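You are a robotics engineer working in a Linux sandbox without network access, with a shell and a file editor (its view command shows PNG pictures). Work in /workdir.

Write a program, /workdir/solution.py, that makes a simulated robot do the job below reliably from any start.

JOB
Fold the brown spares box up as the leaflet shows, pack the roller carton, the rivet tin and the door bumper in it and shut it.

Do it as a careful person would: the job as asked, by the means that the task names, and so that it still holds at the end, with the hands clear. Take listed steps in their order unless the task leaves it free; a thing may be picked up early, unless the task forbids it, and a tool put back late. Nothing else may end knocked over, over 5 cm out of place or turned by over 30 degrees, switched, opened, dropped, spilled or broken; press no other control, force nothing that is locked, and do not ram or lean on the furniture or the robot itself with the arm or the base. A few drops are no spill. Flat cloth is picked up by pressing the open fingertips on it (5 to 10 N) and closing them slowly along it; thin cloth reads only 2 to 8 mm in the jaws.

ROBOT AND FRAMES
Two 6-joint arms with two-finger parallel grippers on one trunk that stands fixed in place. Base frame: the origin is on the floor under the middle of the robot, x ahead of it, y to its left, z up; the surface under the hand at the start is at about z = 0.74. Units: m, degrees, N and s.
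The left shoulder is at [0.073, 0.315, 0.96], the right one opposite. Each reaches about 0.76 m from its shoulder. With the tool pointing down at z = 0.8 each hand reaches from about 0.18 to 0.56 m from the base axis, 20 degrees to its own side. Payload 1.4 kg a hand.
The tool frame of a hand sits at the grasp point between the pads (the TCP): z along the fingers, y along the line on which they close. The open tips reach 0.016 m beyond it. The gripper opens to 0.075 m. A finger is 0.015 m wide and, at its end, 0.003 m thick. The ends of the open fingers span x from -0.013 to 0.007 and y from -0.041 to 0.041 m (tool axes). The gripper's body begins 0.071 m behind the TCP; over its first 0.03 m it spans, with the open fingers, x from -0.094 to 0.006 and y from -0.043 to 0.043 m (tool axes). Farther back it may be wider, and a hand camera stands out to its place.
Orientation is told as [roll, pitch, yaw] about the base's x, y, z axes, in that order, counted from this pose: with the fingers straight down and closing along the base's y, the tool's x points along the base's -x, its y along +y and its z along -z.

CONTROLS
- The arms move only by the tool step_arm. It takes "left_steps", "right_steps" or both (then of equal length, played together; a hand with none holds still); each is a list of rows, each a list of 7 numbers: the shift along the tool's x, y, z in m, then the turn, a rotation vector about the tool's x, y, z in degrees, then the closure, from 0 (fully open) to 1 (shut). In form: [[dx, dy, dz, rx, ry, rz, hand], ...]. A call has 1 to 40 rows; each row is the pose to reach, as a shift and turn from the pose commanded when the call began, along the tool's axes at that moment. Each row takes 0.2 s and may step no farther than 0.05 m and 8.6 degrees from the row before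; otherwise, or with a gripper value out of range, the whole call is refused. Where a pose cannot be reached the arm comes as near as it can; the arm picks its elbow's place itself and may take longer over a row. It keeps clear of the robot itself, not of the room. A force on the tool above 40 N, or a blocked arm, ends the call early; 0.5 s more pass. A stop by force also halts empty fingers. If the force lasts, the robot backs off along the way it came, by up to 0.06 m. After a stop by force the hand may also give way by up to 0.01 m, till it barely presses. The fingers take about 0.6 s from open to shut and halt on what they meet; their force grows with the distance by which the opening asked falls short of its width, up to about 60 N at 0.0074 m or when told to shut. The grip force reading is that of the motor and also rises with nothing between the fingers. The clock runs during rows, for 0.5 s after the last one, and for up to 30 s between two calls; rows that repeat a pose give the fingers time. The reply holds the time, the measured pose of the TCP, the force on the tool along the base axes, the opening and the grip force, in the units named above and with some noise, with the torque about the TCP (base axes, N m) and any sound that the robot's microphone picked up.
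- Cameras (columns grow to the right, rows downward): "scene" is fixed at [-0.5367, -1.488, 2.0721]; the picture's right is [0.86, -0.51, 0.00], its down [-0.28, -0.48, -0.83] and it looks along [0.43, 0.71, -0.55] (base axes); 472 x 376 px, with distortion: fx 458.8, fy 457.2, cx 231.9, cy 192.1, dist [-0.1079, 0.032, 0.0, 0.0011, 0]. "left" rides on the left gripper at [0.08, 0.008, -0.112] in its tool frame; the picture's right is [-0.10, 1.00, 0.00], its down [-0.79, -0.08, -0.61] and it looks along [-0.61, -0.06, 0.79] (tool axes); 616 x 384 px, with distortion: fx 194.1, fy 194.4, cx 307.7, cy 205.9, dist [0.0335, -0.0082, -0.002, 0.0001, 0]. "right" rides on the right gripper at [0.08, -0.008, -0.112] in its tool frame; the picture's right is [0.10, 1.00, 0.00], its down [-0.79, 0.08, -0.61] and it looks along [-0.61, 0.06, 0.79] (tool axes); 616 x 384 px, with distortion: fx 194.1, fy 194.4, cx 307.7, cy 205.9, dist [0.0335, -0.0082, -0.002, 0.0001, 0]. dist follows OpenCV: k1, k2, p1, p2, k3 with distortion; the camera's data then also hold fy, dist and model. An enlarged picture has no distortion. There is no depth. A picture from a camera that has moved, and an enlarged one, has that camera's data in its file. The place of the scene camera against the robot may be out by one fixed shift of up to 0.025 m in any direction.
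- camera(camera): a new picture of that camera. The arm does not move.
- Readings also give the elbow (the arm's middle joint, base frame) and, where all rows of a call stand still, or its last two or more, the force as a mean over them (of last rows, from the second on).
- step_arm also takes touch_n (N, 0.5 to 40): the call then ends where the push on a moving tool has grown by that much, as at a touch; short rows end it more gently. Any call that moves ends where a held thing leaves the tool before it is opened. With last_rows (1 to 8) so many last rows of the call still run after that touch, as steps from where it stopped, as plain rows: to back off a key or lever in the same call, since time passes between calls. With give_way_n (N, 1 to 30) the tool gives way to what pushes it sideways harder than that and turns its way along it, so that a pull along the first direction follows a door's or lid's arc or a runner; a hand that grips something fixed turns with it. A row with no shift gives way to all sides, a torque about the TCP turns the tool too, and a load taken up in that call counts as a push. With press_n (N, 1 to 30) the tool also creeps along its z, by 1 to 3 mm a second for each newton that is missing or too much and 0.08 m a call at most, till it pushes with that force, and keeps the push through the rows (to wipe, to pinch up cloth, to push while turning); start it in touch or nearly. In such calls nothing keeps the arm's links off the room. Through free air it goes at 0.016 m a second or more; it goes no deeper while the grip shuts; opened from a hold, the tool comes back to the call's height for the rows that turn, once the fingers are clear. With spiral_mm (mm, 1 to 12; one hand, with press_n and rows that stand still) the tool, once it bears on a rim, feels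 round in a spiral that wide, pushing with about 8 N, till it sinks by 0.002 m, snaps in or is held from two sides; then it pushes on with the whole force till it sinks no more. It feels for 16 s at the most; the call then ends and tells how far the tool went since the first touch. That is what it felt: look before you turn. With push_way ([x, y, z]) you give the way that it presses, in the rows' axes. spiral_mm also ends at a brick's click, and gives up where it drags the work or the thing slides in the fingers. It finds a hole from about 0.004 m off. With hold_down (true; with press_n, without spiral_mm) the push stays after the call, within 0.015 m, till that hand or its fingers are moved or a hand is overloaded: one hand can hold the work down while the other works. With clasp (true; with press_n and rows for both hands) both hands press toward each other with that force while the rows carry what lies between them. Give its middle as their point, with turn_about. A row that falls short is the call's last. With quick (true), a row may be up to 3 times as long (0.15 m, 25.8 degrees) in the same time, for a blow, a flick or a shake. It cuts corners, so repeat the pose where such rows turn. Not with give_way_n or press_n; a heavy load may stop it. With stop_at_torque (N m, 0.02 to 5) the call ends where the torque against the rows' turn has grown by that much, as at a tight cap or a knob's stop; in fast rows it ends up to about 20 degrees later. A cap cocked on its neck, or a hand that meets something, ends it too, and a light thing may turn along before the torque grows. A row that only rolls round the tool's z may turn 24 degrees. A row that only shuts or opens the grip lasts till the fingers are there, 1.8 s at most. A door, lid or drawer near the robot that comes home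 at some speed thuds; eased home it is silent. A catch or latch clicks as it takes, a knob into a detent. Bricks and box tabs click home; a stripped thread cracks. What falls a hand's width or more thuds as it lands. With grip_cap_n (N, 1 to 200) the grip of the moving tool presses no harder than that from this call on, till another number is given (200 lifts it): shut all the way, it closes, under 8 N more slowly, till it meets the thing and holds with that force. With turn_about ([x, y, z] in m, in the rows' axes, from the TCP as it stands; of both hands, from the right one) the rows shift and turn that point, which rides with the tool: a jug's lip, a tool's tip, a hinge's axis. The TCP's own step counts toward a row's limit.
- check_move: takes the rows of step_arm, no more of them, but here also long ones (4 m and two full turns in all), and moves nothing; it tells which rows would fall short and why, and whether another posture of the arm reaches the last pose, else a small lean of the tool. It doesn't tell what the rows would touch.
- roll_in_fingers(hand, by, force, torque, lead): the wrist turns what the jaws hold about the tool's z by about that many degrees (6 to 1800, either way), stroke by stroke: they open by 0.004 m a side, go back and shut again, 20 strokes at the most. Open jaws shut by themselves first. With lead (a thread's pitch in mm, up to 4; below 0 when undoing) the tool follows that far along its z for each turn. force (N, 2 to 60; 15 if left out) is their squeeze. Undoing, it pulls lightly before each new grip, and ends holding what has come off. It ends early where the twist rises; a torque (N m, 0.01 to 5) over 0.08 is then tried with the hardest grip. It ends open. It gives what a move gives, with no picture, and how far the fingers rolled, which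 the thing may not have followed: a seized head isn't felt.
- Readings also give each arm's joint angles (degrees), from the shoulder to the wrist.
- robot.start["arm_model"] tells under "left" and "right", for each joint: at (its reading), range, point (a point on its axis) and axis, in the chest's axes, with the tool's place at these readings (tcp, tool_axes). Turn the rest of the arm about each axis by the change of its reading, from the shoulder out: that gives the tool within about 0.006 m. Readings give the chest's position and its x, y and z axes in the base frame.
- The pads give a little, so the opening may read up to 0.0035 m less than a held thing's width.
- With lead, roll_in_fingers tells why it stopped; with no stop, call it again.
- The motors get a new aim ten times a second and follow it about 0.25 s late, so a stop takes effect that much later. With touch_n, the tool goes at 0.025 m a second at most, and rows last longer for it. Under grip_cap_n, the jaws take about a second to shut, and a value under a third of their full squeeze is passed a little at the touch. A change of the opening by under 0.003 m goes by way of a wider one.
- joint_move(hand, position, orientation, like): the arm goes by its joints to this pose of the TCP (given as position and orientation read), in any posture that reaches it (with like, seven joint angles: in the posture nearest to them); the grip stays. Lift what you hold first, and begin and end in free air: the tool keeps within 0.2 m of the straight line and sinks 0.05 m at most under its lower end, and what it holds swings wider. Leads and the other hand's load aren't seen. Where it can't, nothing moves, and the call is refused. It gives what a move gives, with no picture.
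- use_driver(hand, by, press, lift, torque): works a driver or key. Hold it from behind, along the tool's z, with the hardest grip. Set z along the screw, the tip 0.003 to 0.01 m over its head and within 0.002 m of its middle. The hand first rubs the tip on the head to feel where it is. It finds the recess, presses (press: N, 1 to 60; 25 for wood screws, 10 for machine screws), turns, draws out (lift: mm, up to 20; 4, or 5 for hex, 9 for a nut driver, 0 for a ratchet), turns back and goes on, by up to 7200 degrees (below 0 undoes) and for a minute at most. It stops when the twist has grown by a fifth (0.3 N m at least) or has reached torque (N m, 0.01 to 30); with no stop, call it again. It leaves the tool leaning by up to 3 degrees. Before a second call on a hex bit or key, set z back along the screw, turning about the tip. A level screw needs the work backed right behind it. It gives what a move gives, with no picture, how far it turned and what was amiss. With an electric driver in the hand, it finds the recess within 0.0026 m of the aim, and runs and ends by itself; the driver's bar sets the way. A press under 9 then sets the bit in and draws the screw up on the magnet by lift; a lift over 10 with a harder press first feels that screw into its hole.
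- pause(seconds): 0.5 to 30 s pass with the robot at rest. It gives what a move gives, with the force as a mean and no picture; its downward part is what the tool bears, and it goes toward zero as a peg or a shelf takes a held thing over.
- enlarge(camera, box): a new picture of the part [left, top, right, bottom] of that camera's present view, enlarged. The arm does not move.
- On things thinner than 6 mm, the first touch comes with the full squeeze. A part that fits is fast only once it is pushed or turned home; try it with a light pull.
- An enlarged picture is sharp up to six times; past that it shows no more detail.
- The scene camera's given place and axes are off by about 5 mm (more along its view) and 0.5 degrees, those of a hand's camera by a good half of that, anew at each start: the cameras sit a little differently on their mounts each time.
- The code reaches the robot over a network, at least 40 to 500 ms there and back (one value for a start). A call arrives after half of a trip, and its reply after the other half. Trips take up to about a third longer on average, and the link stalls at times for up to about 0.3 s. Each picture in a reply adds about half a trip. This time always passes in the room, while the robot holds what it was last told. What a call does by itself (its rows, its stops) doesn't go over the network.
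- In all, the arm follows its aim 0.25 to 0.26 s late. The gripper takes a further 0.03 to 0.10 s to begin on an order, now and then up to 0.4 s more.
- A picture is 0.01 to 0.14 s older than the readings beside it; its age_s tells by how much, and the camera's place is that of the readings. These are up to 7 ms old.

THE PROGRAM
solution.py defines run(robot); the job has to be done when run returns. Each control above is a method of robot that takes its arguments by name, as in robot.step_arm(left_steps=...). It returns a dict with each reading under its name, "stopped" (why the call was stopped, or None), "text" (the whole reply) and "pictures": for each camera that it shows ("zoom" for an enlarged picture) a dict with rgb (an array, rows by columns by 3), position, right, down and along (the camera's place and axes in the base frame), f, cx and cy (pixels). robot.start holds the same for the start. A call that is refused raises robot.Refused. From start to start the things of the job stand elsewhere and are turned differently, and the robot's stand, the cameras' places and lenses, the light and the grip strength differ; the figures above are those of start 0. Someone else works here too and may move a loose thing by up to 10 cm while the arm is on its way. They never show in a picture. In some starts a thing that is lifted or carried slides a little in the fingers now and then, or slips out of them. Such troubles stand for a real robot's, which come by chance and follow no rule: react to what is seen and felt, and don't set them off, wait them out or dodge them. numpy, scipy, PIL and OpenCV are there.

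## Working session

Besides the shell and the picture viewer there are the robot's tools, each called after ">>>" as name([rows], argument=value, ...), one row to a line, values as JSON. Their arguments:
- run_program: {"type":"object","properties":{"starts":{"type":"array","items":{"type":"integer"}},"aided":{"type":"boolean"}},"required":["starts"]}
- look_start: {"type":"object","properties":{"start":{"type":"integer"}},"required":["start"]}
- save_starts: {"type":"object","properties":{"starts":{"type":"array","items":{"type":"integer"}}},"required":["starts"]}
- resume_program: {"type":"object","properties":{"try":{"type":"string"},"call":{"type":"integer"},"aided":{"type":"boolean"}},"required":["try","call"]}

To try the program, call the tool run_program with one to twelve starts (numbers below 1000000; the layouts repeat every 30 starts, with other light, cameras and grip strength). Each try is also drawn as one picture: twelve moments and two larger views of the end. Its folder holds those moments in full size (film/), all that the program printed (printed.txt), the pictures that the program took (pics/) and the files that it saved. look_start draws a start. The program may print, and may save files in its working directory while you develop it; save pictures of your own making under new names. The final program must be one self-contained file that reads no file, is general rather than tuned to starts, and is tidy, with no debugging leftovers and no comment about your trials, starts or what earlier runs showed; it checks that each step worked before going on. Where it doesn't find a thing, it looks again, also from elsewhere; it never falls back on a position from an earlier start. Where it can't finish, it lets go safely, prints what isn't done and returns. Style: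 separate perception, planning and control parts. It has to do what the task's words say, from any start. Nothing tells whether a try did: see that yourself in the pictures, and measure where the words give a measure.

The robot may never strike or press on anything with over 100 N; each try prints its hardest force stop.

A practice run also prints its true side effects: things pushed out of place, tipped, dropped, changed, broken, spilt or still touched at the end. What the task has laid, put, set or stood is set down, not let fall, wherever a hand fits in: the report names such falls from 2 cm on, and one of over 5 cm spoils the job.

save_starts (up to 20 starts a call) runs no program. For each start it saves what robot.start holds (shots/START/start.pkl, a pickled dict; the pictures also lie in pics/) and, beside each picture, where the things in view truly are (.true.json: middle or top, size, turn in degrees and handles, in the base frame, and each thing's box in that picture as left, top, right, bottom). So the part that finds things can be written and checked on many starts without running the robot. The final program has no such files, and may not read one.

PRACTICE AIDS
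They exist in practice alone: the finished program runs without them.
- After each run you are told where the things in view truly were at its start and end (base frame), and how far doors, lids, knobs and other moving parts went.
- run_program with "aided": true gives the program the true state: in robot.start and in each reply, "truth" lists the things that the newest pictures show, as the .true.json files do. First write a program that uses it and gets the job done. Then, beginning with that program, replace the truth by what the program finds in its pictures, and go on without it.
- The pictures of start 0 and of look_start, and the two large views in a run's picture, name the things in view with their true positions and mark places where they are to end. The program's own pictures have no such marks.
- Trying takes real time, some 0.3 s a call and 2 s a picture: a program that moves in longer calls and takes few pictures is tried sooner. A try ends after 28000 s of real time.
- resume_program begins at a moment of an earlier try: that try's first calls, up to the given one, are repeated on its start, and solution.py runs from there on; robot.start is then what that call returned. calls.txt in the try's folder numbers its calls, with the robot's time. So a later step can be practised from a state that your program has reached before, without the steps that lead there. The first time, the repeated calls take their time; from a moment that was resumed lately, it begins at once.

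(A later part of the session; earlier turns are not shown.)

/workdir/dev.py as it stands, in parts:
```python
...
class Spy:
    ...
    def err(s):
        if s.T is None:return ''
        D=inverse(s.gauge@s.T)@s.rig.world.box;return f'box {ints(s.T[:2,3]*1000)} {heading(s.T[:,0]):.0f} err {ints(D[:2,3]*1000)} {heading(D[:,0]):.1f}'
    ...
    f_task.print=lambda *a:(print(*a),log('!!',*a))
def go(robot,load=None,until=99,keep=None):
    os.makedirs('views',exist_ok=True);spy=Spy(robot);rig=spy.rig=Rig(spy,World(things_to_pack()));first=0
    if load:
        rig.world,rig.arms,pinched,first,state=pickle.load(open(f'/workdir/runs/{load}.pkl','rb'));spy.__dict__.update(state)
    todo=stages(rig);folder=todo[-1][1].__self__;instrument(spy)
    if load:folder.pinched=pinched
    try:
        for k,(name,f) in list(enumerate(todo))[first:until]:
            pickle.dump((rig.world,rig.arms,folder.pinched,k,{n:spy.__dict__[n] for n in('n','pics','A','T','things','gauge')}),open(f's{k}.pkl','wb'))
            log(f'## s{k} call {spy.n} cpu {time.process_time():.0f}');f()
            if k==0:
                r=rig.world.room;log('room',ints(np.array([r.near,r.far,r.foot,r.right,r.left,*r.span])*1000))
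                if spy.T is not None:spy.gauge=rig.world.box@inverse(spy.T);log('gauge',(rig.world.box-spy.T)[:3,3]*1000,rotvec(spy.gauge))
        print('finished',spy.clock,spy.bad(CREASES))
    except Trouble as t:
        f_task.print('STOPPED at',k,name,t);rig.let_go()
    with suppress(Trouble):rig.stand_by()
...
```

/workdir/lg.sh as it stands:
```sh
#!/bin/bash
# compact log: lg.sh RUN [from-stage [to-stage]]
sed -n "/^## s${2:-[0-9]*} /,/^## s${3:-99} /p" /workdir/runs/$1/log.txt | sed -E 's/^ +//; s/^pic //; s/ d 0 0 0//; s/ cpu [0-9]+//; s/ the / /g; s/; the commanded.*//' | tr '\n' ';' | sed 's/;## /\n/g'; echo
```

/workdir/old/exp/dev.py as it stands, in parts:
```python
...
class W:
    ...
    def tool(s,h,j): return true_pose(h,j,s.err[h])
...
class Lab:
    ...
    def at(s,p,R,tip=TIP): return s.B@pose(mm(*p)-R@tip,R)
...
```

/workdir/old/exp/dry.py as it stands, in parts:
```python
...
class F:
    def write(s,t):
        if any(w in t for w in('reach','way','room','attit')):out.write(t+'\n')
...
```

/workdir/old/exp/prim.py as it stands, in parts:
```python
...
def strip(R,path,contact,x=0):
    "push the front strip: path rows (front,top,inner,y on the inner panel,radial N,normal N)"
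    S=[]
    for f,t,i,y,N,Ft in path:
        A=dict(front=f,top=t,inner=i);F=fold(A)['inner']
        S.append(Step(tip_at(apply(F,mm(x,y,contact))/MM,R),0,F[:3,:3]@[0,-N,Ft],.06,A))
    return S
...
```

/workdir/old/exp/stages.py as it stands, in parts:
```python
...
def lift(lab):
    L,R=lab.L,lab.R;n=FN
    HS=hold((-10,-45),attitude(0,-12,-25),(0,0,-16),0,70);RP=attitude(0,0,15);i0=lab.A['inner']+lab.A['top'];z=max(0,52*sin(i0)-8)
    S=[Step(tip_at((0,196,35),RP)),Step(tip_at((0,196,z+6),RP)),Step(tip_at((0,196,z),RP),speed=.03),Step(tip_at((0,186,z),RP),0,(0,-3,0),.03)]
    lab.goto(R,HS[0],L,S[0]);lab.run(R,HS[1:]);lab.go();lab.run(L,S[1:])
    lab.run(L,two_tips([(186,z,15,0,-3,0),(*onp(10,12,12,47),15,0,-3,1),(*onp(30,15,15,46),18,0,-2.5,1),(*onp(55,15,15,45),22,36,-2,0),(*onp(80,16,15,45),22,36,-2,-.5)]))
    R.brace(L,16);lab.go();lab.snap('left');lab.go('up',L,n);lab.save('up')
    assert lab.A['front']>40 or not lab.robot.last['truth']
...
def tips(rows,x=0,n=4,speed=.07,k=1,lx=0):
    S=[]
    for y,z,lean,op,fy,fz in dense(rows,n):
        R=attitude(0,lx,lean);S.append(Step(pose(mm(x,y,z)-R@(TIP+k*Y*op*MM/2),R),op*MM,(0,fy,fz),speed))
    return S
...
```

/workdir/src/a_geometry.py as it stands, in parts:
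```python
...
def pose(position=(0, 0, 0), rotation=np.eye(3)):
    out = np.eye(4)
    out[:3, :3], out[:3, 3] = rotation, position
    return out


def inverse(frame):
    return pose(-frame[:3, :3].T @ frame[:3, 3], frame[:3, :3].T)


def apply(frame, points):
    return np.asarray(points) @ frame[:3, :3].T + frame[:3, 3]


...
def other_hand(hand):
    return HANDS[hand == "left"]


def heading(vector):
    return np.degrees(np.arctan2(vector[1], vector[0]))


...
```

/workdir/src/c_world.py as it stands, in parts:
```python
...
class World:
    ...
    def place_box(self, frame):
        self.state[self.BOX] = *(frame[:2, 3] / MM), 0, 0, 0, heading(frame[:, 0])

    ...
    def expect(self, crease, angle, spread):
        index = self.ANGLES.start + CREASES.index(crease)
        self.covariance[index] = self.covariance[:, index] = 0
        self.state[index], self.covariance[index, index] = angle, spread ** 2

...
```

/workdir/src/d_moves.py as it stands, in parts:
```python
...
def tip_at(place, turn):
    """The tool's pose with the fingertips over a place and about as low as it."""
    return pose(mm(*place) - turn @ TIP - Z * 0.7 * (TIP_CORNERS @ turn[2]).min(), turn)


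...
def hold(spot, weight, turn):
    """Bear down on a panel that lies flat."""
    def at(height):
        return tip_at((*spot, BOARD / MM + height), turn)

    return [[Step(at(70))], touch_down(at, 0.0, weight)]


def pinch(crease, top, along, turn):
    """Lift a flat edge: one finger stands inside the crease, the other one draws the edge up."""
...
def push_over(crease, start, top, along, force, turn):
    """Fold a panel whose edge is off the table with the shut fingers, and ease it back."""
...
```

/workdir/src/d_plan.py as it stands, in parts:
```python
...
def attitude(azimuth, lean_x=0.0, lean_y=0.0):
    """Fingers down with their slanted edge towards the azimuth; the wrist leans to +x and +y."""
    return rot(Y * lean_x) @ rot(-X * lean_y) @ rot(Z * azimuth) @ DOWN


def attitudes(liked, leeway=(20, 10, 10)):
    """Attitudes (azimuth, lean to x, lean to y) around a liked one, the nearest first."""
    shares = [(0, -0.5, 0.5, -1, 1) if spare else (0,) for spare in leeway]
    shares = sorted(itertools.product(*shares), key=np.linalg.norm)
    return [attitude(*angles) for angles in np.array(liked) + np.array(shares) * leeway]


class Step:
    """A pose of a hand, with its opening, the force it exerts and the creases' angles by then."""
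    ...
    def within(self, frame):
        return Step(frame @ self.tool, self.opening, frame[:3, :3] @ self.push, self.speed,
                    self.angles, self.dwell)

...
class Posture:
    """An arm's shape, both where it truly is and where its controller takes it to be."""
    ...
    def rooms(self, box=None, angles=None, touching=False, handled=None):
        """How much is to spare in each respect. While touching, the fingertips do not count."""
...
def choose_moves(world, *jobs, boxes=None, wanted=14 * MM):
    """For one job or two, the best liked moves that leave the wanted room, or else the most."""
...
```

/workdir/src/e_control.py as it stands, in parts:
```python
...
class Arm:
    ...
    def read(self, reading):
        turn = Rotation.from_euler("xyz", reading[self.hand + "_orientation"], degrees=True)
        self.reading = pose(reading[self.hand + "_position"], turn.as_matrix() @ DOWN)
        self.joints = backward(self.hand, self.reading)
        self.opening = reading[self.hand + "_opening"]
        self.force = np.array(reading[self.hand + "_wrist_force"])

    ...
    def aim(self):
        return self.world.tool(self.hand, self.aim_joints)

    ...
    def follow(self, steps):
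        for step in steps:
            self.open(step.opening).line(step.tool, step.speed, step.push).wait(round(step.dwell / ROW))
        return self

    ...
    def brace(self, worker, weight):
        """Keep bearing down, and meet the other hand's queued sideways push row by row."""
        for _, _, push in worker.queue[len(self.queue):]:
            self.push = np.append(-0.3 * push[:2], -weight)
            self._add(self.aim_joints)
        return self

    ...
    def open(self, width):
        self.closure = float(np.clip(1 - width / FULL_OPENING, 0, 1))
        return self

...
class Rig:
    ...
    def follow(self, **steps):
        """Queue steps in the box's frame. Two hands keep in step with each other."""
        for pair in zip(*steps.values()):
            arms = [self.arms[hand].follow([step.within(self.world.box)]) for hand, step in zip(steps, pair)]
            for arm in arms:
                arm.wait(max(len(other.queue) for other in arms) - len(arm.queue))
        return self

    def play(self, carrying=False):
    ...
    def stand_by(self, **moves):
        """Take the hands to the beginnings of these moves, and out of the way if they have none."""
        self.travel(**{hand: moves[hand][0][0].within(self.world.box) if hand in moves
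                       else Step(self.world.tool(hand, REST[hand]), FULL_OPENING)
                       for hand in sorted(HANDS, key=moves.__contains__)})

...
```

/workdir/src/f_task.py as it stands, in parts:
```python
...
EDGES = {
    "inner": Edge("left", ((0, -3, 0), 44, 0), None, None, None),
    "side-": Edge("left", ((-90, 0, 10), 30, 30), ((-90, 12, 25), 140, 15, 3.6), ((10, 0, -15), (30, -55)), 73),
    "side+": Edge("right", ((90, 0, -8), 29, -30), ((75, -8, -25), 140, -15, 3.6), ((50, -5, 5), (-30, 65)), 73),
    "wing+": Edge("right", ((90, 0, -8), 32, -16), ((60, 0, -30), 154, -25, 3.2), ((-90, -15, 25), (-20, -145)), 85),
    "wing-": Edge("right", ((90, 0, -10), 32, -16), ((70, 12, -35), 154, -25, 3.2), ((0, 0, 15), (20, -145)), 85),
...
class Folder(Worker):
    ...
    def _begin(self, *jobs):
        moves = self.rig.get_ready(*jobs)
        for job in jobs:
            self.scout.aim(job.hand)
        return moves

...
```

```bash
cd /workdir && ./lg.sh 059_start24; ./lg.sh 059_start14 2; cat solution.py; ls runs/059_start24 runs/059_start24/film
```

```text
## s0 call 0;0 l 0.93/294 d 9 3 -3;4 r 0.94/293 d 3 -3 0;8 r 0.96/273 d -2 -2 0;3 l 0.96/250 d -2 -3 1;0 r 0.93/269 d -1 1 -1;7 l 0.97/232 d 0 1 0;roller carton 431 287 ov 0.87 sh 0.87 err -3 -2 -2 z 0.751;rivet tin 549 324 ov 0.89 sh 0.89 err -5 1 0 z 0.75;door bumper 406 -418 ov 0.83 sh 0.77* err -2 -1 3 z 0.75;11 l 0.93/275 d 0 1 0;13 l 0.95/226;15 l 0.95/205 d -1 0 0;17 l 0.97/218 d 0 -1 0;19 l 0.88/179 d 0 -1 -1;22 r 0.93/275 d 0 -1 0;24 r 0.92/196 d 0 0 1;26 r 0.99/161 d -1 1 -1;28 r 0.95/182 d 1 -2 -1;30 r 0.93/146 d -1 2 0;38 r 0.98/275 d 1 -1 0;37 l 0.97/232 d -1 1 0;34 r 0.93/310 d 1 1 0;33 l 0.86/250 d 1 -1 0;fit True box 443 1 4 err -1 1 0.3 ;roller carton 435 286 ov 0.85 sh 0.85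 err 1 -3 2 z 0.751;rivet tin 552 321 ov 0.89 sh 0.89 err -2 -2 0 z 0.75;door bumper 410 -418 ov 0.86 sh 0.57* err 2 -1 -1 z 0.75;room 135 780 640 -515 435 -316 145;gauge [-1.1  1.4  0. ] [0.  0.  0.3]
s1 call 38;# moving door bumper aside call 38 t 70;41 r 0.95/41 d -2 1 0;door bumper 410 -417 ov 0.89 sh 0.89 err 2 0 -1 z 0.75;46 r 0.94/254 d 1 0 -2;door bumper 395 1 ov 0.87 sh 0.86 err 3 -1 -1 z 0.753;# moving door bumper aside call 46 t 104;49 l 0.92/269 d 0 2 0;door bumper 396 0 ov 0.85 sh 0.85 err 4 -2 1 z 0.753;54 l 0.95/159 d 0 -2 0;door bumper 376 384 ov 0.89 sh 0.92* err 2 -1 1 z 0.75
s2 call 54;# lifting edge of inner call 54 t 132;# sliding box call 54 t 132;57 l 0.90/227 d 2 1 0;58 r 0.85/222 d 2 0 0;63 l 0.89/227 d 1 -2 0;64 r 0.92/236 d -2 2 -1;fit True box 389 -23 2 err 0 0 0.0 ;67 l 0.92/142 d -1 -1 0;70 l 0.91/131 d 0 -2 -1
s3 call 70;# lifting edge of side- call 70 t 167;72 l 0.89/148 d 2 1 0;75 l 0.84/161 d 1 -1 0
s4 call 75;# lifting edge of side+ call 75 t 183;78 r 0.70/139 d 2 -2 1;# lifting edge of side+ call 80 t 203;82 r 0.69/141 d -5 2 -1;# lifting edge of side+ call 84 t 216;86 r 0.59/137 d -5 2 -1;# lifting edge of side+ call 88 t 229;# sliding box call 88 t 229;91 l 0.87/232 d -9 -3 1;92 r 0.92/230 d -5 -1 0;97 l 0.88/228 d 0 -1 0;98 r 0.91/232;fit True box 387 -24 -0 err -1 0 0.1 ;101 r 0.76/151 d 0 2 0;104 r 0.67/143 d -2 1 -1
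s5 call 104;# folding side+ call 104 t 262;107 l 0.97/154 d 1 2 0;108 r 0.88/112 d 0 -1 0;114 l 0.97/143 d 0 -1 0;115 r 0.66/87 d 1 0 0;fit True box 384 -27 -3 err 2 2 0.4 side+=78/80
s6 call 115;# folding side- call 115 t 293;118 r 0.93/158 d -1 1 -1;119 l 0.88/138 d 1 -1 1;125 l 0.81/137 d -11 -30 -2;126 r 0.78/162 d -15 14 0;fit True box 384 -27 -3 err -3 2 0.5 side-=42/12;# folding side- call 126 t 328;129 r 0.86/159 d -1 0 0;130 l 0.69/176 d 0 1 1;136 l 0.67/146 d -10 -23 -1;137 r 0.79/159 d -11 10 0;fit True box 383 -27 -3 err -4 1 1.0 side-=48/12;# folding side- call 137 t 356;139 r 0.91/159 d -1 0 0;140 l 0.72/179 d -1 0 1;146 l 0.63/145 d -9 -23 -1;147 r 0.88/161 d -10 10 0;fit True box 383 -26 -3 err -5 1 1.0 side-=48/12;# folding side- call 147 t 382;149 r 0.88/161;150 l 0.70/175 d 0 0 1;156 l 0.62/146 d -10 -24 -1;157 r 0.88/161 d -10 11 0;fit True box 383 -26 -3 err -5 1 1.2 side-=48/12;!! STOPPED at 6 fold sides folding side- did not work;
## s2 call 53;# lifting edge of inner call 53 t 119;# sliding box call 53 t 119;56 l 0.90/234 d 1 -1 0;57 r 0.90/220 d 0 0 1;62 l 0.89/238 d 1 -2 0;63 r 0.93/237 d 1 1 -1;fit True box 351 -25 3 err 1 1 -0.0 ;66 l 0.91/144 d -1 0 0;69 l 0.93/136 d 0 -2 0
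s3 call 69;# lifting edge of side- call 69 t 152;71 l 0.89/148 d 2 1 0;# lifting edge of side- call 73 t 167;75 l 0.72/147 d 3 1 -1;# lifting edge of side- call 77 t 181;79 l 0.86/147 d 5 2 0;# lifting edge of side- call 81 t 195;83 l 0.85/149 d 2 1 0;!! STOPPED at 3 lift edges lifting edge of side- did not work;
import sys
sys.path.insert(0,'/workdir')
from dev import go
def run(robot): go(robot)
runs/059_start24:
calls.txt
film
film.png
log.txt
pics
printed.txt
s0.pkl
s1.pkl
s2.pkl
s3.pkl
s4.pkl
s5.pkl
s6.pkl
solution.py
texts.txt
trace.txt
views

runs/059_start24/film:
00_0s.png
01_19s.png
02_45s.png
03_68s.png
04_100s.png
05_127s.png
06_155s.png
07_203s.png
08_242s.png
09_289s.png
10_364s.png
11_423s.png
```

```bash
cd /workdir && awk '$1>=30' runs/059_start24/trace.txt | cut -c1-130 | head -60
```

```text
31 l -111 337 244 op 75 | box 443 1 4 err -1 1 0.3 | 0 0 0 0 0 0 0 0 0 0 0 0 0 0 
32 r -155 -320 243 op 75 | box 443 1 4 err -1 1 0.3 | 0 0 0 0 0 0 0 0 0 0 0 0 0 0 
35 l -93 176 233 op 75 | box 443 1 4 err -1 1 0.3 | 0 0 0 0 0 0 0 0 0 0 0 0 0 0 
36 r -117 -163 232 op 75 | box 443 1 4 err -1 1 0.3 | 0 0 0 0 0 0 0 0 0 0 0 0 0 0 
39 l -91 302 224 op 75 | box 443 1 4 err 0 0 0.0 | 0 0 0 0 0 0 0 0 0 0 0 0 0 0 
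40 r -63 -422 62 op 75 | box 443 1 4 err 0 0 0.1 | 0 0 0 0 0 0 0 0 0 0 0 0 0 0 
42 r -63 -419 3 op 25 | box 443 1 4 err 0 0 0.1 | 0 0 0 0 0 0 0 0 0 0 0 0 0 0 
43 r -56 5 11 op 25 | box 443 1 4 err 0 0 0.0 | 0 0 0 0 0 0 0 0 0 0 0 0 0 0 
44 r -56 5 5 op 25 | box 443 1 4 err 0 0 0.0 | 0 0 0 0 0 0 0 0 0 0 0 0 0 0 
45 r -54 6 84 op 36 | box 443 1 4 err 0 0 0.0 | 0 0 0 0 0 0 0 0 0 0 0 0 0 0 
47 r -129 -293 226 op 75 | box 443 2 4 err 0 0 0.1 | 0 0 0 0 0 0 0 0 0 0 0 0 0 0 
48 l -55 3 62 op 75 | box 443 1 4 err 0 0 0.1 | 0 0 0 0 0 0 0 0 0 0 0 0 0 0 
50 l -53 2 5 op 25 | box 443 1 4 err 1 0 -0.0 | 0 0 0 0 0 0 0 0 0 0 0 0 0 0 
51 l -44 389 4 op 25 | box 443 1 4 err 1 0 -0.1 | 0 0 0 0 0 0 0 0 0 0 0 0 0 0 
52 l -45 389 2 op 25 | box 443 1 4 err 1 0 -0.1 | 0 0 0 0 0 0 0 0 0 0 0 0 0 0 
53 l -44 388 83 op 36 | box 443 1 4 err 1 0 -0.1 | 0 0 0 0 0 0 0 0 0 0 0 0 0 0 
55 l 0 97 73 op 0 | box 443 0 4 err 0 1 0.0 | 0 0 0 0 0 0 0 0 0 0 0 0 0 0 
56 r -2 -196 73 op 40 | box 443 1 4 err 0 1 0.0 | 0 0 0 0 0 0 0 0 0 0 0 0 0 0 
59 l -2 97 3 op 0 | r -2 -196 4 op 0 | box 443 1 4 err 0 1 -0.1 | 0 0 0 0 0 0 0 0 0 0 0 0 0 0 
60 l -5 95 4 op 0 | r -14 -200 5 op 0 | box 402 -17 2 err 42 17 1.7 | 0 0 0 0 0 0 0 0 0 0 0 0 0 0 
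61 l -6 94 4 op 0 | r -18 -201 6 op 0 | box 389 -23 2 err 8 4 -1.3 | 0 0 0 0 0 0 0 0 0 0 0 0 0 0 
62 l -5 96 73 op 0 | r -16 -201 76 op 0 | box 389 -23 2 err -7 -3 -2.2 | 0 0 0 0 0 0 0 0 0 0 0 0 0 0 
65 r -65 -273 223 op 75 | box 389 -23 2 err 1 0 0.1 | 0 0 0 0 0 0 0 0 0 0 0 0 0 0 
66 l 0 159 31 op 70 | box 389 -23 2 err 0 0 0.0 | 0 0 0 0 0 0 0 0 0 0 0 0 0 0 
68 l -2 148 15 op 53 | box 389 -21 2 err 1 -2 0.0 | 0 14 26 0 0 0 0 0 0 0 0 0 0 0 
69 l 0 158 57 op 70 | box 389 -20 2 err 1 -2 -0.0 | 0 4 8 0 0 0 0 0 0 0 0 0 0 0 
71 l -114 30 31 op 75 | box 389 -20 2 err 1 -1 0.1 | 0 4 8 0 0 0 0 0 0 0 0 0 0 0 
73 l -106 33 10 op 63 | box 388 -20 2 err 1 -1 0.0 | 0 4 8 0 0 0 0 0 0 0 30 0 0 0 
74 l -114 31 55 op 75 | box 387 -21 2 err 1 -1 -0.2 | 0 4 8 0 0 0 0 0 0 0 10 0 0 0 
76 l -47 318 221 op 75 | box 387 -20 2 err 1 0 -0.1 | 0 4 8 0 0 0 0 0 0 0 10 0 0 0 
77 r 114 -31 31 op 75 | box 388 -21 2 err 1 0 -0.1 | 0 4 8 0 0 0 0 0 0 0 10 0 0 0 
79 r 76 -34 0 op 1 | box 392 -20 2 err -4 0 0.3 | 0 4 8 0 0 0 0 0 0 0 10 0 0 0 
80 r 108 -31 55 op 75 | box 392 -20 2 err -4 0 0.3 | 0 4 8 0 0 0 0 0 0 0 10 0 0 0 
81 r 110 -29 33 op 75 | box 392 -20 2 err -4 0 0.3 | 0 4 8 0 0 0 0 0 0 0 10 0 0 0 
83 r 72 -33 -1 op 0 | box 398 -20 1 err -7 0 0.4 | 0 4 8 0 0 0 0 0 0 0 11 0 0 0 
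84 r 108 -30 54 op 75 | box 398 -20 1 err -7 0 0.4 | 0 4 8 0 0 0 0 0 0 0 11 0 0 0 
85 r 108 -29 33 op 75 | box 398 -20 1 err -7 0 0.4 | 0 4 8 0 0 0 0 0 0 0 11 0 0 0 
87 r 70 -34 -2 op 0 | box 403 -20 1 err -9 -1 0.5 | 0 4 8 0 0 0 0 0 0 0 11 0 0 0 
88 r 107 -30 55 op 75 | box 403 -20 1 err -8 -1 0.4 | 0 4 8 0 0 0 0 0 0 0 11 0 0 0 
89 r -8 -195 73 op 42 | box 403 -20 1 err -8 -1 0.4 | 0 4 8 0 0 0 0 0 0 0 11 0 0 0 
90 l -9 93 74 op 39 | box 403 -20 1 err -8 -1 0.4 | 0 4 8 0 0 0 0 0 0 0 11 0 0 0 
93 l -6 96 3 op 0 | r -4 -195 3 op 0 | box 403 -20 1 err -2 1 0.2 | 0 4 8 0 0 0 0 0 0 0 11 0 0 0 
94 l -8 94 4 op 0 | r -6 -197 4 op 0 | box 399 -21 1 err 1 2 0.6 | 0 4 8 0 0 0 0 0 0 0 11 0 0 0 
95 l -8 94 4 op 0 | r -12 -197 5 op 0 | box 387 -24 -0 err 9 1 1.1 | 0 4 8 0 0 0 0 0 0 0 11 0 0 0 
96 l -6 95 73 op 0 | r -9 -197 76 op 0 | box 387 -24 -0 err -5 -2 -0.8 | 0 4 8 0 0 0 0 0 0 0 11 0 0 0 
99 l -58 318 220 op 75 | box 387 -24 -0 err -1 0 0.1 | 0 4 8 0 0 0 0 0 0 0 11 0 0 0 
100 r 113 -30 32 op 75 | box 387 -24 -0 err -1 0 0.1 | 0 4 8 0 0 0 0 0 0 0 11 0 0 0 
102 r 100 -32 9 op 64 | box 389 -24 -0 err -1 0 0.2 | 0 4 8 0 0 0 29 0 0 0 11 0 0 0 
103 r 112 -31 55 op 75 | box 389 -24 -0 err -1 0 0.2 | 0 4 8 0 0 0 10 0 0 0 11 0 0 0 
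105 l -32 64 73 op 15 | box 389 -24 -0 err 0 0 0.0 | 0 4 8 0 0 0 10 0 0 0 11 0 0 0 
106 r 169 -16 38 op 42 | box 389 -24 -0 err 0 0 0.0 | 0 4 8 0 0 0 10 0 0 0 11 0 0 0 
109 l -36 68 -1 op 0 | box 389 -24 -0 err 1 -1 0.2 | 0 4 8 0 0 0 10 0 0 0 11 0 0 0 
110 l -34 68 -1 op 0 | r 67 -15 33 op 0 | box 384 -27 -3 err 5 2 3.1 | 0 4 8 0 0 0 135 -1 -1 0 11 0 0 0 
111 r 67 -15 33 op 0 | box 384 -27 -3 err 6 2 3.0 | 0 4 8 0 0 0 135 -2 -2 0 11 0 0 0 
112 r 67 -15 32 op 0 | box 384 -27 -3 err 6 2 3.0 | 0 4 8 0 0 0 135 -2 -2 0 11 0 0 0 
113 l -30 66 72 op 0 | r 123 -7 88 op 0 | box 384 -27 -3 err 6 2 3.0 | 0 4 8 0 0 0 80 -1 -1 0 11 0 0 0 
116 l -166 16 39 op 0 | box 384 -27 -3 err 2 2 0.3 | 0 4 8 0 0 0 80 -1 -1 0 11 0 0 0 
117 r 33 -53 73 op 0 | box 384 -27 -3 err 2 2 0.3 | 0 4 8 0 0 0 80 -1 -1 0 11 0 0 0 
120 r 30 -58 0 op 0 | box 384 -27 -3 err 1 1 -0.1 | 0 4 8 0 0 0 80 -1 -1 0 11 0 0 0 
121 l -46 20 27 op 0 | r 29 -57 0 op 0 | box 384 -27 -3 err 1 1 -0.0 | 0 4 8 0 0 0 80 -1 -1 0 12 0 0 0 
```

```bash
cd /workdir && python - <<'E'
import re
s=open('dev.py').read()
s=s.replace("def go(robot,load=None,until=99,keep=None):","def go(robot,load=None,until=99,script=None):")
s=s.replace("    try:\n        for k,(name,f)","    if script:return script(rig,folder,spy)\n    try:\n        for k,(name,f)")
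s+='''def tips(rig,spy,hand):
    a=rig.arms[hand];T=inverse(spy.gauge@spy.T)@a.tool
    return ' '.join(str(apply(T,TIP+Y*s*a.opening/2)*1000) for s in(-1,1))+f' op {a.opening*1000:.1f} g {spy.last[hand+"_grip_force"]} F {a.exerted}'
'''
open('dev.py','w').write(s)
E
cat > solution.py <<'E'
import sys
sys.path.insert(0,'/workdir')
from dev import *
def script(rig,folder,spy):
    crease='side-';edge=EDGES[crease];arm=rig.arms[edge.hand];liked,top,along=edge.pinch
    arm.squeeze=14
    (_,lift,leave),=folder._begin(Job(edge.hand,partial(pinch,crease,top,along),attitudes(liked)))
    print(lift[0].tool[:3,:3].T*57.3)
    for st in lift:
        rig.follow(**{edge.hand:[st]}).play();print(tips(rig,spy,edge.hand),spy.A[crease],spy.err())
def run(robot): go(robot,load='059_start14/s3',script=script)
E
grep -n "pinch2" old/exp/stages.py | head; grep -n "def land" -A4 old/exp/*.py | head
```

```text
7:        S,B=pinch2(n,w,attitude(*att),top,al,20,d)
109:        S,B=pinch2(n,45,attitude(*att),32,-16,20,14)
old/exp/prim.py:7:def land(at,op=0.,h=30,f=3):
old/exp/prim.py-8-    "at(z) -> pose; gentle touch-down"
old/exp/prim.py-9-    return [Step(at(h),op),Step(at(12),op,speed=.08),Step(at(6),op,speed=.03),Step(at(0),op,speed=.016),Step(at(0),op,(0,0,-f),.016)]
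old/exp/prim.py-10-def hold(p,R,push,op=0.,h=30):
old/exp/prim.py-11-    at=lambda z:tip_at((*p,2.8+z),R)
```

>>> resume_program(try="059_start14", call=69, aided=true)

```text
start 14: the program ran to its end; ended at 174 s after 15 calls; force stops 0; side effects: wp box is still touched; picture: runs/060_start14/film.png
truly, at the start (base frame, m): brown spares box middle [0.346, -0.064, 0.741], turned -168.0 degrees; roller carton middle [0.268, 0.272, 0.751], turned -161.0 degrees; brown spares box inside top [0.347, -0.065, 0.743], turned -168.0 degrees; rivet tin middle [0.545, 0.264, 0.75], turned -122.0 degrees; door bumper middle [0.304, -0.447, 0.75], turned -24.0 degrees; brown spares box back wall middle [0.367, -0.165, 0.741], turned to -0.0 degrees (shut 90.0, open 0.0); brown spares box lid middle [0.387, -0.261, 0.741], turned to 0.0 degrees (shut 90.0, open 0.0); brown spares box right back ear middle [0.252, -0.188, 0.741], turned to 0.0 degrees (shut 90.0, open 0.0); brown spares box left back ear middle [0.483, -0.14, 0.741], turned to 0.0 degrees (shut 90.0, open 0.0); brown spares box right lid wing middle [0.283, -0.286, 0.741], turned to 0.0 degrees (shut 90.0, open 0.0); brown spares box left lid wing middle [0.493, -0.242, 0.741], turned to 0.0 degrees (shut 90.0, open 0.0); brown spares box right side middle [0.231, -0.087, 0.741], turned to 0.0 degrees (shut 90.0, open 0.0); brown spares box left side middle [0.462, -0.04, 0.741], turned to 0.0 degrees (shut 90.0, open 0.0); leaflet middle [0.605, -0.095, 0.885], turned -91.0 degrees; brown spares box inner wall middle [0.314, 0.096, 0.741], turned to -0.0 degrees (shut 90.0, open 0.0); brown spares box wall top middle [0.32, 0.067, 0.741], turned to -0.0 degrees (shut 90.0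, open 0.0)
truly, at the end (base frame, m): brown spares box middle [0.346, -0.024, 0.741], turned -177.0 degrees; roller carton middle [0.268, 0.272, 0.751], turned -161.0 degrees; brown spares box inside top [0.346, -0.026, 0.743], turned -177.0 degrees; door bumper middle [0.427, 0.306, 0.75], turned 2.0 degrees; brown spares box right side middle [0.228, -0.03, 0.742], turned to 0.1 degrees (shut 90.0, open 0.0); brown spares box right front ear middle [0.224, 0.073, 0.742], turned to 0.0 degrees (shut 90.0, open 0.0); brown spares box front wall middle [0.341, 0.079, 0.742], turned to 0.1 degrees (shut 90.0, open 0.0); brown spares box wall top middle [0.34, 0.109, 0.742], turned to 1.4 degrees (shut 90.0, open 0.0); brown spares box inner wall middle [0.339, 0.138, 0.747], turned to 10.2 degrees (shut 90.0, open 0.0); brown spares box right back ear middle [0.233, -0.132, 0.742], turned to 0.2 degrees (shut 90.0, open 0.0); brown spares box back wall middle [0.351, -0.127, 0.741], turned to 0.0 degrees (shut 90.0, open 0.0); brown spares box left side middle [0.464, -0.018, 0.742], turned to 0.0 degrees (shut 90.0, open 0.0); brown spares box left front ear middle [0.459, 0.084, 0.742], turned to 0.0 degrees (shut 90.0, open 0.0); brown spares box lid flap middle [0.361, -0.318, 0.742], turned to 0.2 degrees (shut 90.0, open 0.0); brown spares box left back ear middle [0.469, -0.121, 0.742], turned to 0.2 degrees (shut 90.0, open 0.0); brown spares box lid middle [0.356, -0.225, 0.742], turned to -0.0 degrees (shut 90.0, open 0.0)
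truly, parts that move: brown spares box back wall turns from 90 (shut) to 0 (open) degrees: -0 at the start, -0 to -0 on the way, 0 at the end; brown spares box lid turns from 90 (shut) to 0 (open) degrees: 0 at the start, 0 to 0 on the way, -0 at the end; brown spares box right back ear turns from 90 (shut) to 0 (open) degrees: 0 at the start, 0 to 0.2 on the way, 0.2 at the end; brown spares box left back ear turns from 90 (shut) to 0 (open) degrees: 0 at the start, 0 to 0.2 on the way, 0.2 at the end; brown spares box right lid wing turns from 90 (shut) to 0 (open) degrees: 0 at the start, 0 to 0.1 on the way, 0.1 at the end; brown spares box left lid wing turns from 90 (shut) to 0 (open) degrees: 0 at the start, 0 to 0.2 on the way, 0.2 at the end; brown spares box right side turns from 90 (shut) to 0 (open) degrees: 0 at the start, 0 to 0.1 on the way, 0.1 at the end; brown spares box left side turns from 90 (shut) to 0 (open) degrees: 0 at the start, 0 to 0 on the way, 0 at the end
[[-20.7  53.   -6.7]
 [ 52.9  19.3 -10.5]
 [ -7.5 -10.  -55.9]]
[-150.2   18.4   20.8] [-81.   43.7   7.1] op 74.9 g 0.0 F [ 0.  -0.3 -0.2] 0.0 box 350 -22 3 err 1 -1 0.0
[-149.9   17.9   17. ] [-80.7  43.1   3.4] op 74.9 g 0.0 F [-0.1 -0.6 -1.5] 0.0 box 350 -22 3 err 1 -1 0.0
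[-150.    18.1   16.8] [-80.8  43.4   3.2] op 74.9 g 0.1 F [-0.3 -1.2 -4.8] 0.0 box 350 -22 3 err 1 -1 0.0
[-149.5   18.1   16.8] [-80.4  43.5   3.2] op 74.9 g 0.1 F [-0.2 -1.2 -7.9] 0.0 box 350 -22 3 err 1 -1 0.0
[-149.    19.3   14.6] [-80.1  44.5   3.2] op 74.3 g 0.0 F [ -0.7  -1.1 -24.3] 0.0 box 350 -22 3 err 1 -1 0.0
[-114.    30.3    8. ] [-79.4  42.9   3.7] op 37.1 g 0.0 F [ -1.6  -1.7 -23.3] 0.1 box 349 -23 3 err 2 0 -0.0
[-100.7   34.8    6.7] [-81.   42.    3.6] op 21.2 g 0.0 F [ -2.3  -1.8 -21.9] 0.1 box 348 -23 3 err 3 0 0.0
[-88.1  39.5   5.3] [-81.4  42.    4. ] op 7.2 g 0.1 F [ -2.8  -2.1 -21.2] 0.1 box 347 -23 3 err 4 0 -0.1
[-80.9  42.4   3.9] [-80.9  42.4   3.9] op 0.0 g 1.2 F [ -2.9  -2.  -20.3] 0.1 box 346 -24 3 err 5 1 -0.2
[-80.7  42.4   3.7] [-80.7  42.4   3.7] op 0.0 g 0.0 F [ -2.9  -2.  -19.7] 0.1 box 346 -24 3 err 5 1 -0.2
[-80.6  42.7   4. ] [-80.6  42.7   4. ] op 0.0 g 0.1 F [ -2.6  -2.2 -19.7] 0.1 box 346 -24 3 err 5 1 -0.2
[-80.3  42.9   3.9] [-80.3  42.9   3.9] op 0.0 g 0.1 F [ -2.5  -2.1 -19.2] 0.1 box 346 -24 3 err 5 1 -0.2
[-80.2  43.3   4.5] [-80.2  43.3   4.5] op 0.0 g 0.1 F [ -2.5  -2.  -18.9] 0.1 box 346 -24 3 err 5 1 -0.2
```

```bash
cd /workdir; cat dry.py; cat > /tmp/t1.py <<'E'
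import sys;sys.path.insert(0,'/workdir')
from dev import *
w,arms,*_=pickle.load(open('/workdir/runs/059_start24/s6.pkl','rb'))
def att(R):
    z=-R[:,2];ly=np.degrees(np.arcsin(z[1]));lx=np.degrees(np.arctan2(z[0],z[2]));Q=rot(X*ly)@rot(-Y*lx)@R@DOWN
    return np.round([heading(Q[:,0]),lx,ly])
for bx in (.385,.37,.355):
  w.place_box(pose([bx,-.025,.74]))
  for crease in ('side-','side+'):
    e=EDGES[crease];liked,top,along,force=e.push
    if crease=='side+':w.expect('side+',11,3)
    else:w.expect('side+',80,3)
    m=choose_moves(w,Job(other_hand(e.hand),partial(hold,e.holder[1],18),attitudes(e.holder[0])),Job(e.hand,partial(push_over,crease,11,top,along,force),attitudes(liked,(20,16,10))))
    print(bx,crease,att(m[0][0][0].tool[:3,:3]),att(m[1][0][0].tool[:3,:3]),w.chosen[1]*1000)
    for name,mv in (('push',push_over(crease,11,top,along,force,attitude(*liked))),('pinch',pinch(crease,*e.pinch[1:],attitude(*e.pinch[0])))):
        R=[Posture.at(w,e.hand,s.within(w.box)).rooms(None,s.angles,True) for s in sum(mv,[])]
        print('   ',name,{k:round(min(r[k] for r in R)*1000) for k in R[0]})
E
python /tmp/t1.py
```

```text
"""kinematic dry run with ideal perception: python dry.py starts..."""
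from dev import *
import json,collections
RIGHT=[-463,-515,-660,-460,-560,-560,-510,-560,-660,-560,-460,-660,-615,-560,-565,-460,-612,-660,-560,-610,-560,-560,-505,-660,-512,-660,-612,-562,-665,-555]
SPAN=[238,248,157,178,326,230,247,217,300,322,292,230,228,233,227,202,212,222,227,299,265,225,230,353,222,230,234,263,267,233]
NEAR=[2,2,2,1,2,2,1,2,2,2,0,2,0,1,0,1,1,1,2,0,2,2,2,0,2,2,0,0,0,0]
class Mock:
    class Refused(Exception):pass
    def __init__(s,n):
        s.start=pickle.load(open(f'/workdir/shots/{n}/start.pkl','rb'));s.r=dict(s.start,text='',stopped=None);s.n=s.rows=s.pics=0;s.what='start';s.worst={};s.count=collections.Counter()
        s.T={h:Arm(h,None,s.start).reading for h in HANDS};s.op={h:.075 for h in HANDS};s.min=0;s.handled=None
        T={}
        for c in ['scene','right','left']:
            for t in json.load(open(f'/workdir/shots/{n}/pics/000_{c}.true.json'))['things']: T[t['name']]=t
        s.B,_=true_state(list(T.values()));s.things={k:pose([*t['centre'][:2],.74],rot(Z*t['yaw'])) for k,t in T.items() if 'yaw' in t and 'centre' in t}
        if s.B[0,0]<0:s.B=s.B@pose(rotation=rot(Z*180)) if n!=18 else pose([.43,-.02,.74],rot(Z*-23))
    def mark(s,what):s.what=what;s.count[what]+=1
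    def step_arm(s,**k):
        s.n+=1;base=dict(s.T);hs=[h for h in HANDS if h+'_steps' in k];w=s.rig.world
        for i in range(len(k[hs[0]+'_steps'])):
            s.rows+=1
            for h in hs:
                r=k[h+'_steps'][i];s.T[h]=base[h]@pose(r[:3],rot(r[3:6]));s.op[h]=(1-r[6])*.075
            if i%2:continue
            b={h:told_balls(h,backward(h,s.T[h])) for h in HANDS}
            for key,v in[('arms',gap_between(*b.values()))]+[('plat '+h[0],gaps_to_block(b[h],PLATFORM).min()+.005) for h in hs]+[('joint '+h[0],spare_travel(backward(h,s.T[h]))+.012) for h in hs]:
                if v<s.worst.get((s.what,key),.015):s.worst[s.what,key]=v;'-w' in sys.argv and print(s.n,i,key,round(v*1000),[ints(apply(inverse(w.box)@s.T[h],TIP)*1000) for h in HANDS])
        for h in hs:
            s.r[h+'_position']=s.T[h][:3,3];s.r[h+'_orientation']=Rotation.from_matrix(s.T[h][:3,:3]@DOWN).as_euler('xyz',degrees=True);s.r[h+'_opening']=max(s.op[h],s.min,.05*s.what.startswith('lifting'))
        return dict(s.r)
    def camera(s,**k):s.pics+=1;return s.start
def dry(n):
    m=Mock(n);w=World(things_to_pack());rig=m.rig=Rig(m,w);rng=np.random.default_rng(n)
    def fit_blank(world,views):
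        world.place_box(m.B)
        for h in HANDS:world.state[world.ERRORS[h]]+=rng.normal(0,.8,17)*ERROR_SPREAD
        return True
    def room(world,views):
        r=Room.__new__(Room);r.near=.175+.05*NEAR[n];r.foot=r.near+.36+rng.uniform(-.01,.01);r.far=r.foot+.12;r.right=RIGHT[n]*MM;r.left=r.right+.94;r.span=r.right+SPAN[n]*MM+np.array([0,.44]);return r
    def note(s,views,things):
        for t in things:t.frame=m.things[t.name]
        return []
    carry_=Packer.__dict__.get('_carry0',Packer._carry);Packer._carry0=carry_
    def carry2(s,hand,thing,move):
        g=inverse(thing.frame)@w.box@move[1][-1].tool;m.things[thing.name]=w.box@move[3][-1].tool@inverse(g);m.min=thing.size[1]
        if '-v' in sys.argv:print('  ',hand,thing.name,ints(thing.frame[:2,3]*1000),'->',ints(m.things[thing.name][:2,3]*1000),'tilt',np.degrees(np.arccos(-g[2,2])).round())
        carry_(s,hand,thing,move);m.min=0
    Packer._carry=carry2;Scout._note_things=note
    f_task.fit_blank=fit_blank;f_task.Room=room;f_task.fit_box=lambda *a,**k:True;f_task.find_mount=lambda v,t:(t,1);World.observe=lambda *a:1
    t0=time.time()
    try:
        for name,f in stages(rig)[:int(os.environ.get('N',99))]:
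            t=time.time();f()
            if '-v' in sys.argv:print(m.what,'room',round(w.chosen[1]*1000),'cpu',round(time.time()-t),'t',m.rows//5)
        rig.stand_by()
    except Trouble as t:print('  STOPPED',name,t)
    print(n,'cpu',round(time.time()-t0),'s',m.rows//5,'calls',m.n,'pics',m.pics,{k[-16:]:v for k,v in m.count.items() if v>2},{k[0][-10:]+':'+k[1]:round(v*1000) for k,v in m.worst.items()},flush=True)
if __name__=='__main__':
    for a in sys.argv[1:]:
        if a[0]!='-':dry(int(a))
0.385 side- [ 10.  -5. -20.] [-80.  12.  30.] 15.961528593894595
    push {'joints': 129, 'platform': 18, 'table': 44, 'box': 32, 'things': 159, 'room': 256}
    pinch {'joints': 85, 'platform': 21, 'table': 44, 'box': 39, 'things': 180, 'room': 268}
0.385 side+ [ 50. -10.  10.] [ 75.  -8. -30.] 18.053465825120234
    push {'joints': 19, 'platform': 191, 'table': 45, 'box': 33, 'things': 257, 'room': 64}
    pinch {'joints': 6, 'platform': 152, 'table': 44, 'box': 39, 'things': 231, 'room': 92}
0.37 side- [ 10.  -0. -20.] [-80.  20.  30.] 14.294456425596172
    push {'joints': 124, 'platform': 5, 'table': 44, 'box': 32, 'things': 164, 'room': 257}
    pinch {'joints': 91, 'platform': 8, 'table': 44, 'box': 39, 'things': 186, 'room': 270}
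0.37 side+ [ 50. -10.  10.] [ 75.  -8. -30.] 17.337755621958056
    push {'joints': 33, 'platform': 193, 'table': 45, 'box': 33, 'things': 255, 'room': 79}
    pinch {'joints': 19, 'platform': 165, 'table': 44, 'box': 39, 'things': 232, 'room': 106}
0.355 side- [  0.  -5. -25.] [-80.  28.  30.] 13.784101476371866
    push {'joints': 118, 'platform': -10, 'table': 44, 'box': 32, 'things': 171, 'room': 260}
    pinch {'joints': 96, 'platform': -3, 'table': 44, 'box': 39, 'things': 193, 'room': 269}
0.355 side+ [ 50. -10.  10.] [ 75.  -8. -30.] 16.60055271439325
    push {'joints': 46, 'platform': 178, 'table': 45, 'box': 33, 'things': 252, 'room': 93}
    pinch {'joints': 31, 'platform': 158, 'table': 44, 'box': 39, 'things': 233, 'room': 120}
```

```bash
cd /workdir && cat > solution.py <<'E'
import sys
sys.path.insert(0,'/workdir')
from dev import *
def push2(crease,start,top,along,force,turn,depth,axial):
    panel, width = PANELS[crease], WIDTH[crease.strip("+-")]
    hinge = panel.pivot / MM + np.abs(panel.axis) * along
    finger = heading([-turn[:, 2] @ panel.outward, -turn[2, 2]]) + 10
    spoke=lambda angle:panel.outward * cos(angle) + Z * sin(angle)
    def at(angle, back=0, up=0):
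        face = max(angle, finger)
        place = hinge + width * spoke(angle) - depth * spoke(face) - 4.4 * spoke(face + 90)
        return tip_at(np.maximum(place, [-np.inf, -np.inf, 0.5]) + panel.outward * back + Z * up, turn)
    push=lambda angle:(np.interp(angle - start, [0, 25], [0, force]) * spoke(angle + 90)- axial * spoke(angle))
    over = [Step(at(start, 12, 8)), Step(at(start, 12), speed=0.02), Step(at(start), 0, push(start), 0.03)]
    up=[Step(at(angle), 0, push(angle), 0.06, {crease: angle}) for angle in np.linspace(start, top,4)[1:]]
    return [[Step(at(start, 12, 35))], over,up,[Step(at(start,12,20)),Step(at(start,12,35))]]
def script(rig,folder,spy):
    crease='side-';edge=EDGES[crease];arm=rig.arms['left'];holder=rig.arms['right']
    press=hold((30,-55),18,attitude(10,-5,-20))
    first=True
    for att,depth,axial in [((-80,12,30),12,4),((-90,12,25),12,4),((-90,12,25),5,4),((-90,12,25),12,7),((-90,22,25),5,4),((-90,22,25),12,7),((-90,22,25),5,7),((-90,5,25),12,4),((-90,5,10),12,4)]:
        m=push2(crease,spy.A[crease],32,15,3.4,attitude(*att),depth,axial)
        if first:
            rig.stand_by(left=m,right=press);arm.squeeze=200
            for h in HANDS:folder.scout.aim(h)
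            rig.follow(right=press[1]).play();first=False
        try:
            print(att,depth,axial)
            for ph in (m[0]+m[1],m[2]):
                rig.follow(left=ph);holder.brace(arm,18);rig.play();print('  ',tips(rig,spy,'left').split(']',1)[1],spy.A[crease],spy.err())
            rig.follow(left=m[3]);holder.brace(arm,18);rig.play()
        except Trouble as t:print(t);break
def run(robot): go(robot,load='059_start24/s6',script=script)
E
```

```text
(no output)
```

>>> resume_program(try="059_start24", call=115, aided=true)

```text
start 24: the program ran to its end; ended at 358 s after 32 calls; force stops 0; side effects: wp box is still touched; picture: runs/061_start24/film.png
truly, at the start (base frame, m): brown spares box middle [0.443, 0.001, 0.741], turned -176.0 degrees; roller carton middle [0.434, 0.289, 0.751], turned -118.0 degrees; brown spares box inside top [0.443, 0.0, 0.743], turned -176.0 degrees; rivet tin middle [0.554, 0.323, 0.75], turned -109.0 degrees; door bumper middle [0.408, -0.417, 0.75], turned 85.0 degrees; brown spares box right front ear middle [0.319, 0.096, 0.741], turned to -0.0 degrees (shut 90.0, open 0.0); brown spares box wall top middle [0.435, 0.134, 0.741], turned to -0.0 degrees (shut 90.0, open 0.0); brown spares box inner wall middle [0.433, 0.164, 0.741], turned to -0.0 degrees (shut 90.0, open 0.0); brown spares box front wall middle [0.437, 0.104, 0.741], turned to -0.0 degrees (shut 90.0, open 0.0); brown spares box right side middle [0.325, -0.006, 0.741], turned to 0.0 degrees (shut 90.0, open 0.0); brown spares box right back ear middle [0.332, -0.109, 0.741], turned to 0.0 degrees (shut 90.0, open 0.0); brown spares box right lid wing middle [0.35, -0.21, 0.741], turned to 0.0 degrees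 (shut 90.0, open 0.0); brown spares box back wall middle [0.45, -0.102, 0.741], turned to -0.0 degrees (shut 90.0, open 0.0); brown spares box left front ear middle [0.554, 0.111, 0.741], turned to -0.0 degrees (shut 90.0, open 0.0); brown spares box lid middle [0.457, -0.2, 0.741], turned to 0.0 degrees (shut 90.0, open 0.0); brown spares box left side middle [0.561, 0.009, 0.741], turned to 0.0 degrees (shut 90.0, open 0.0)
truly, at the end (base frame, m): brown spares box middle [0.387, -0.026, 0.741], turned 176.0 degrees; roller carton middle [0.434, 0.289, 0.751], turned -118.0 degrees; brown spares box inside top [0.387, -0.028, 0.743], turned 176.0 degrees; rivet tin middle [0.554, 0.323, 0.75], turned -109.0 degrees; door bumper middle [0.374, 0.385, 0.75], turned -1.0 degrees; brown spares box back wall middle [0.379, -0.129, 0.741], turned to 0.2 degrees (shut 90.0, open 0.0); brown spares box right side middle [0.27, -0.017, 0.747], turned to 12.1 degrees (shut 90.0, open 0.0); brown spares box left back ear middle [0.475, -0.136, 0.767], turned to -1.3 degrees (shut 90.0, open 0.0); brown spares box left side middle [0.483, -0.033, 0.768], turned to 79.7 degrees (shut 90.0, open 0.0); brown spares box right front ear middle [0.278, 0.085, 0.747], turned to 0.1 degrees (shut 90.0, open 0.0); brown spares box right back ear middle [0.262, -0.119, 0.747], turned to 0.1 degrees (shut 90.0, open 0.0); brown spares box lid middle [0.371, -0.227, 0.742], turned to -0.2 degrees (shut 90.0, open 0.0); brown spares box left lid wing middle [0.478, -0.238, 0.742], turned to 0.1 degrees (shut 90.0, open 0.0); brown spares box front wall middle [0.395, 0.077, 0.742], turned to 0.2 degrees (shut 90.0, open 0.0); brown spares box left front ear middle [0.491, 0.069, 0.767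], turned to -1.3 degrees (shut 90.0, open 0.0); brown spares box right lid wing middle [0.264, -0.222, 0.742], turned to 0.1 degrees (shut 90.0, open 0.0)
truly, parts that move: brown spares box right front ear turns from 90 (shut) to 0 (open) degrees: -0 at the start, -0 to 0.1 on the way, 0.1 at the end; brown spares box wall top turns from 90 (shut) to 0 (open) degrees: -0 at the start, -0 to 13.9 on the way, 3.6 at the end; brown spares box inner wall turns from 90 (shut) to 0 (open) degrees: -0 at the start, -0 to 25.8 on the way, 7.6 at the end; brown spares box front wall turns from 90 (shut) to 0 (open) degrees: -0 at the start, -0.3 to 0.3 on the way, 0.2 at the end; brown spares box right side turns from 90 (shut) to 0 (open) degrees: 0 at the start, 0 to 29.5 on the way, 12.1 at the end; brown spares box right back ear turns from 90 (shut) to 0 (open) degrees: 0 at the start, 0 to 0.1 on the way, 0.1 at the end; brown spares box right lid wing turns from 90 (shut) to 0 (open) degrees: 0 at the start, 0 to 0.1 on the way, 0.1 at the end; brown spares box back wall turns from 90 (shut) to 0 (open) degrees: -0 at the start, -0.1 to 0.2 on the way, 0.2 at the end
(-80, 12, 30) 12 4
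    [-145.    15.1    3.1] op 0.0 g 0.0 F [3.2 0.4 0.3] 9.4 box 384 -27 -3 err 2 1 -0.1
    [-139.9   15.3   18.9] op 0.0 g 0.0 F [4.4 1.  2.8] 26.6 box 384 -27 -3 err 1 1 0.1
(-90, 12, 25) 12 4
    [-144.8   14.6    3.6] op 0.0 g 0.0 F [ 2.7 -0.3 -0. ] 9.8 box 384 -27 -3 err 1 0 0.0
    [-139.1   15.3   19.5] op 0.0 g 0.0 F [4.1 0.5 2.1] 28.0 box 384 -27 -3 err 1 0 0.1
(-90, 12, 25) 5 4
    [-142.7   14.6    9.6] op 0.0 g 0.2 F [3.1 0.6 0.9] 10.9 box 384 -27 -3 err 1 0 0.1
    [-137.3   15.    24.6] op 0.0 g 0.1 F [4.2 0.7 2.7] 26.9 box 384 -27 -3 err 1 0 0.2
(-90, 12, 25) 12 7
    [-145.3   16.3    2.1] op 0.0 g 0.2 F [ 5.8 -0.2 -0. ] 10.3 box 384 -27 -3 err 1 0 0.2
    [-140.1   16.8   17.3] op 0.0 g 0.1 F [6.7 0.3 1.2] 26.4 box 385 -26 -4 err 0 0 0.5
(-90, 22, 25) 5 4
    [-142.    12.3   11.7] op 0.0 g 0.1 F [ 2.9 -0.5 -0.7] 10.8 box 385 -26 -4 err 0 0 0.6
    [-125.3    8.6   26.9] op 0.0 g 0.1 F [2.9 0.6 1.5] 11.6 box 385 -26 -4 err 0 0 0.6
(-90, 22, 25) 12 7
    [-146.5   13.8    3.6] op 0.0 g 0.2 F [ 5.5 -0.4 -0.1] 10.6 box 386 -26 -4 err 0 0 0.7
    [-141.    14.1   18.8] op 0.0 g 0.2 F [ 6.8 -0.3  0.4] 27.2 box 386 -26 -4 err -1 0 1.0
(-90, 22, 25) 5 7
    [-142.7   11.7    8.9] op 0.0 g 0.1 F [ 5.6 -0.3 -0. ] 9.6 box 386 -26 -4 err -1 0 1.1
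    [-137.5   11.8   24.7] op 0.0 g 0.0 F [6.6 0.3 1.1] 27.0 box 387 -26 -4 err -1 0 1.1
(-90, 5, 25) 12 4
    [-143.4   11.6    4.5] op 0.0 g 0.1 F [ 2.6 -0.5 -1. ] 11.0 box 387 -26 -4 err -1 0 1.1
    [-138.7   12.    18.9] op 0.0 g 0.1 F [3.7 0.4 2.1] 27.0 box 387 -26 -4 err -1 -1 1.2
(-90, 5, 10) 12 4
    [-143.5   11.4    2.8] op 0.0 g 0.1 F [ 2.3 -0.3 -0.4] 11.4 box 387 -26 -4 err -1 0 1.2
    [-139.8   11.6   15.9] op 0.0 g 0.1 F [3.5 0.1 2.7] 25.5 box 387 -26 -4 err -1 0 1.3
```

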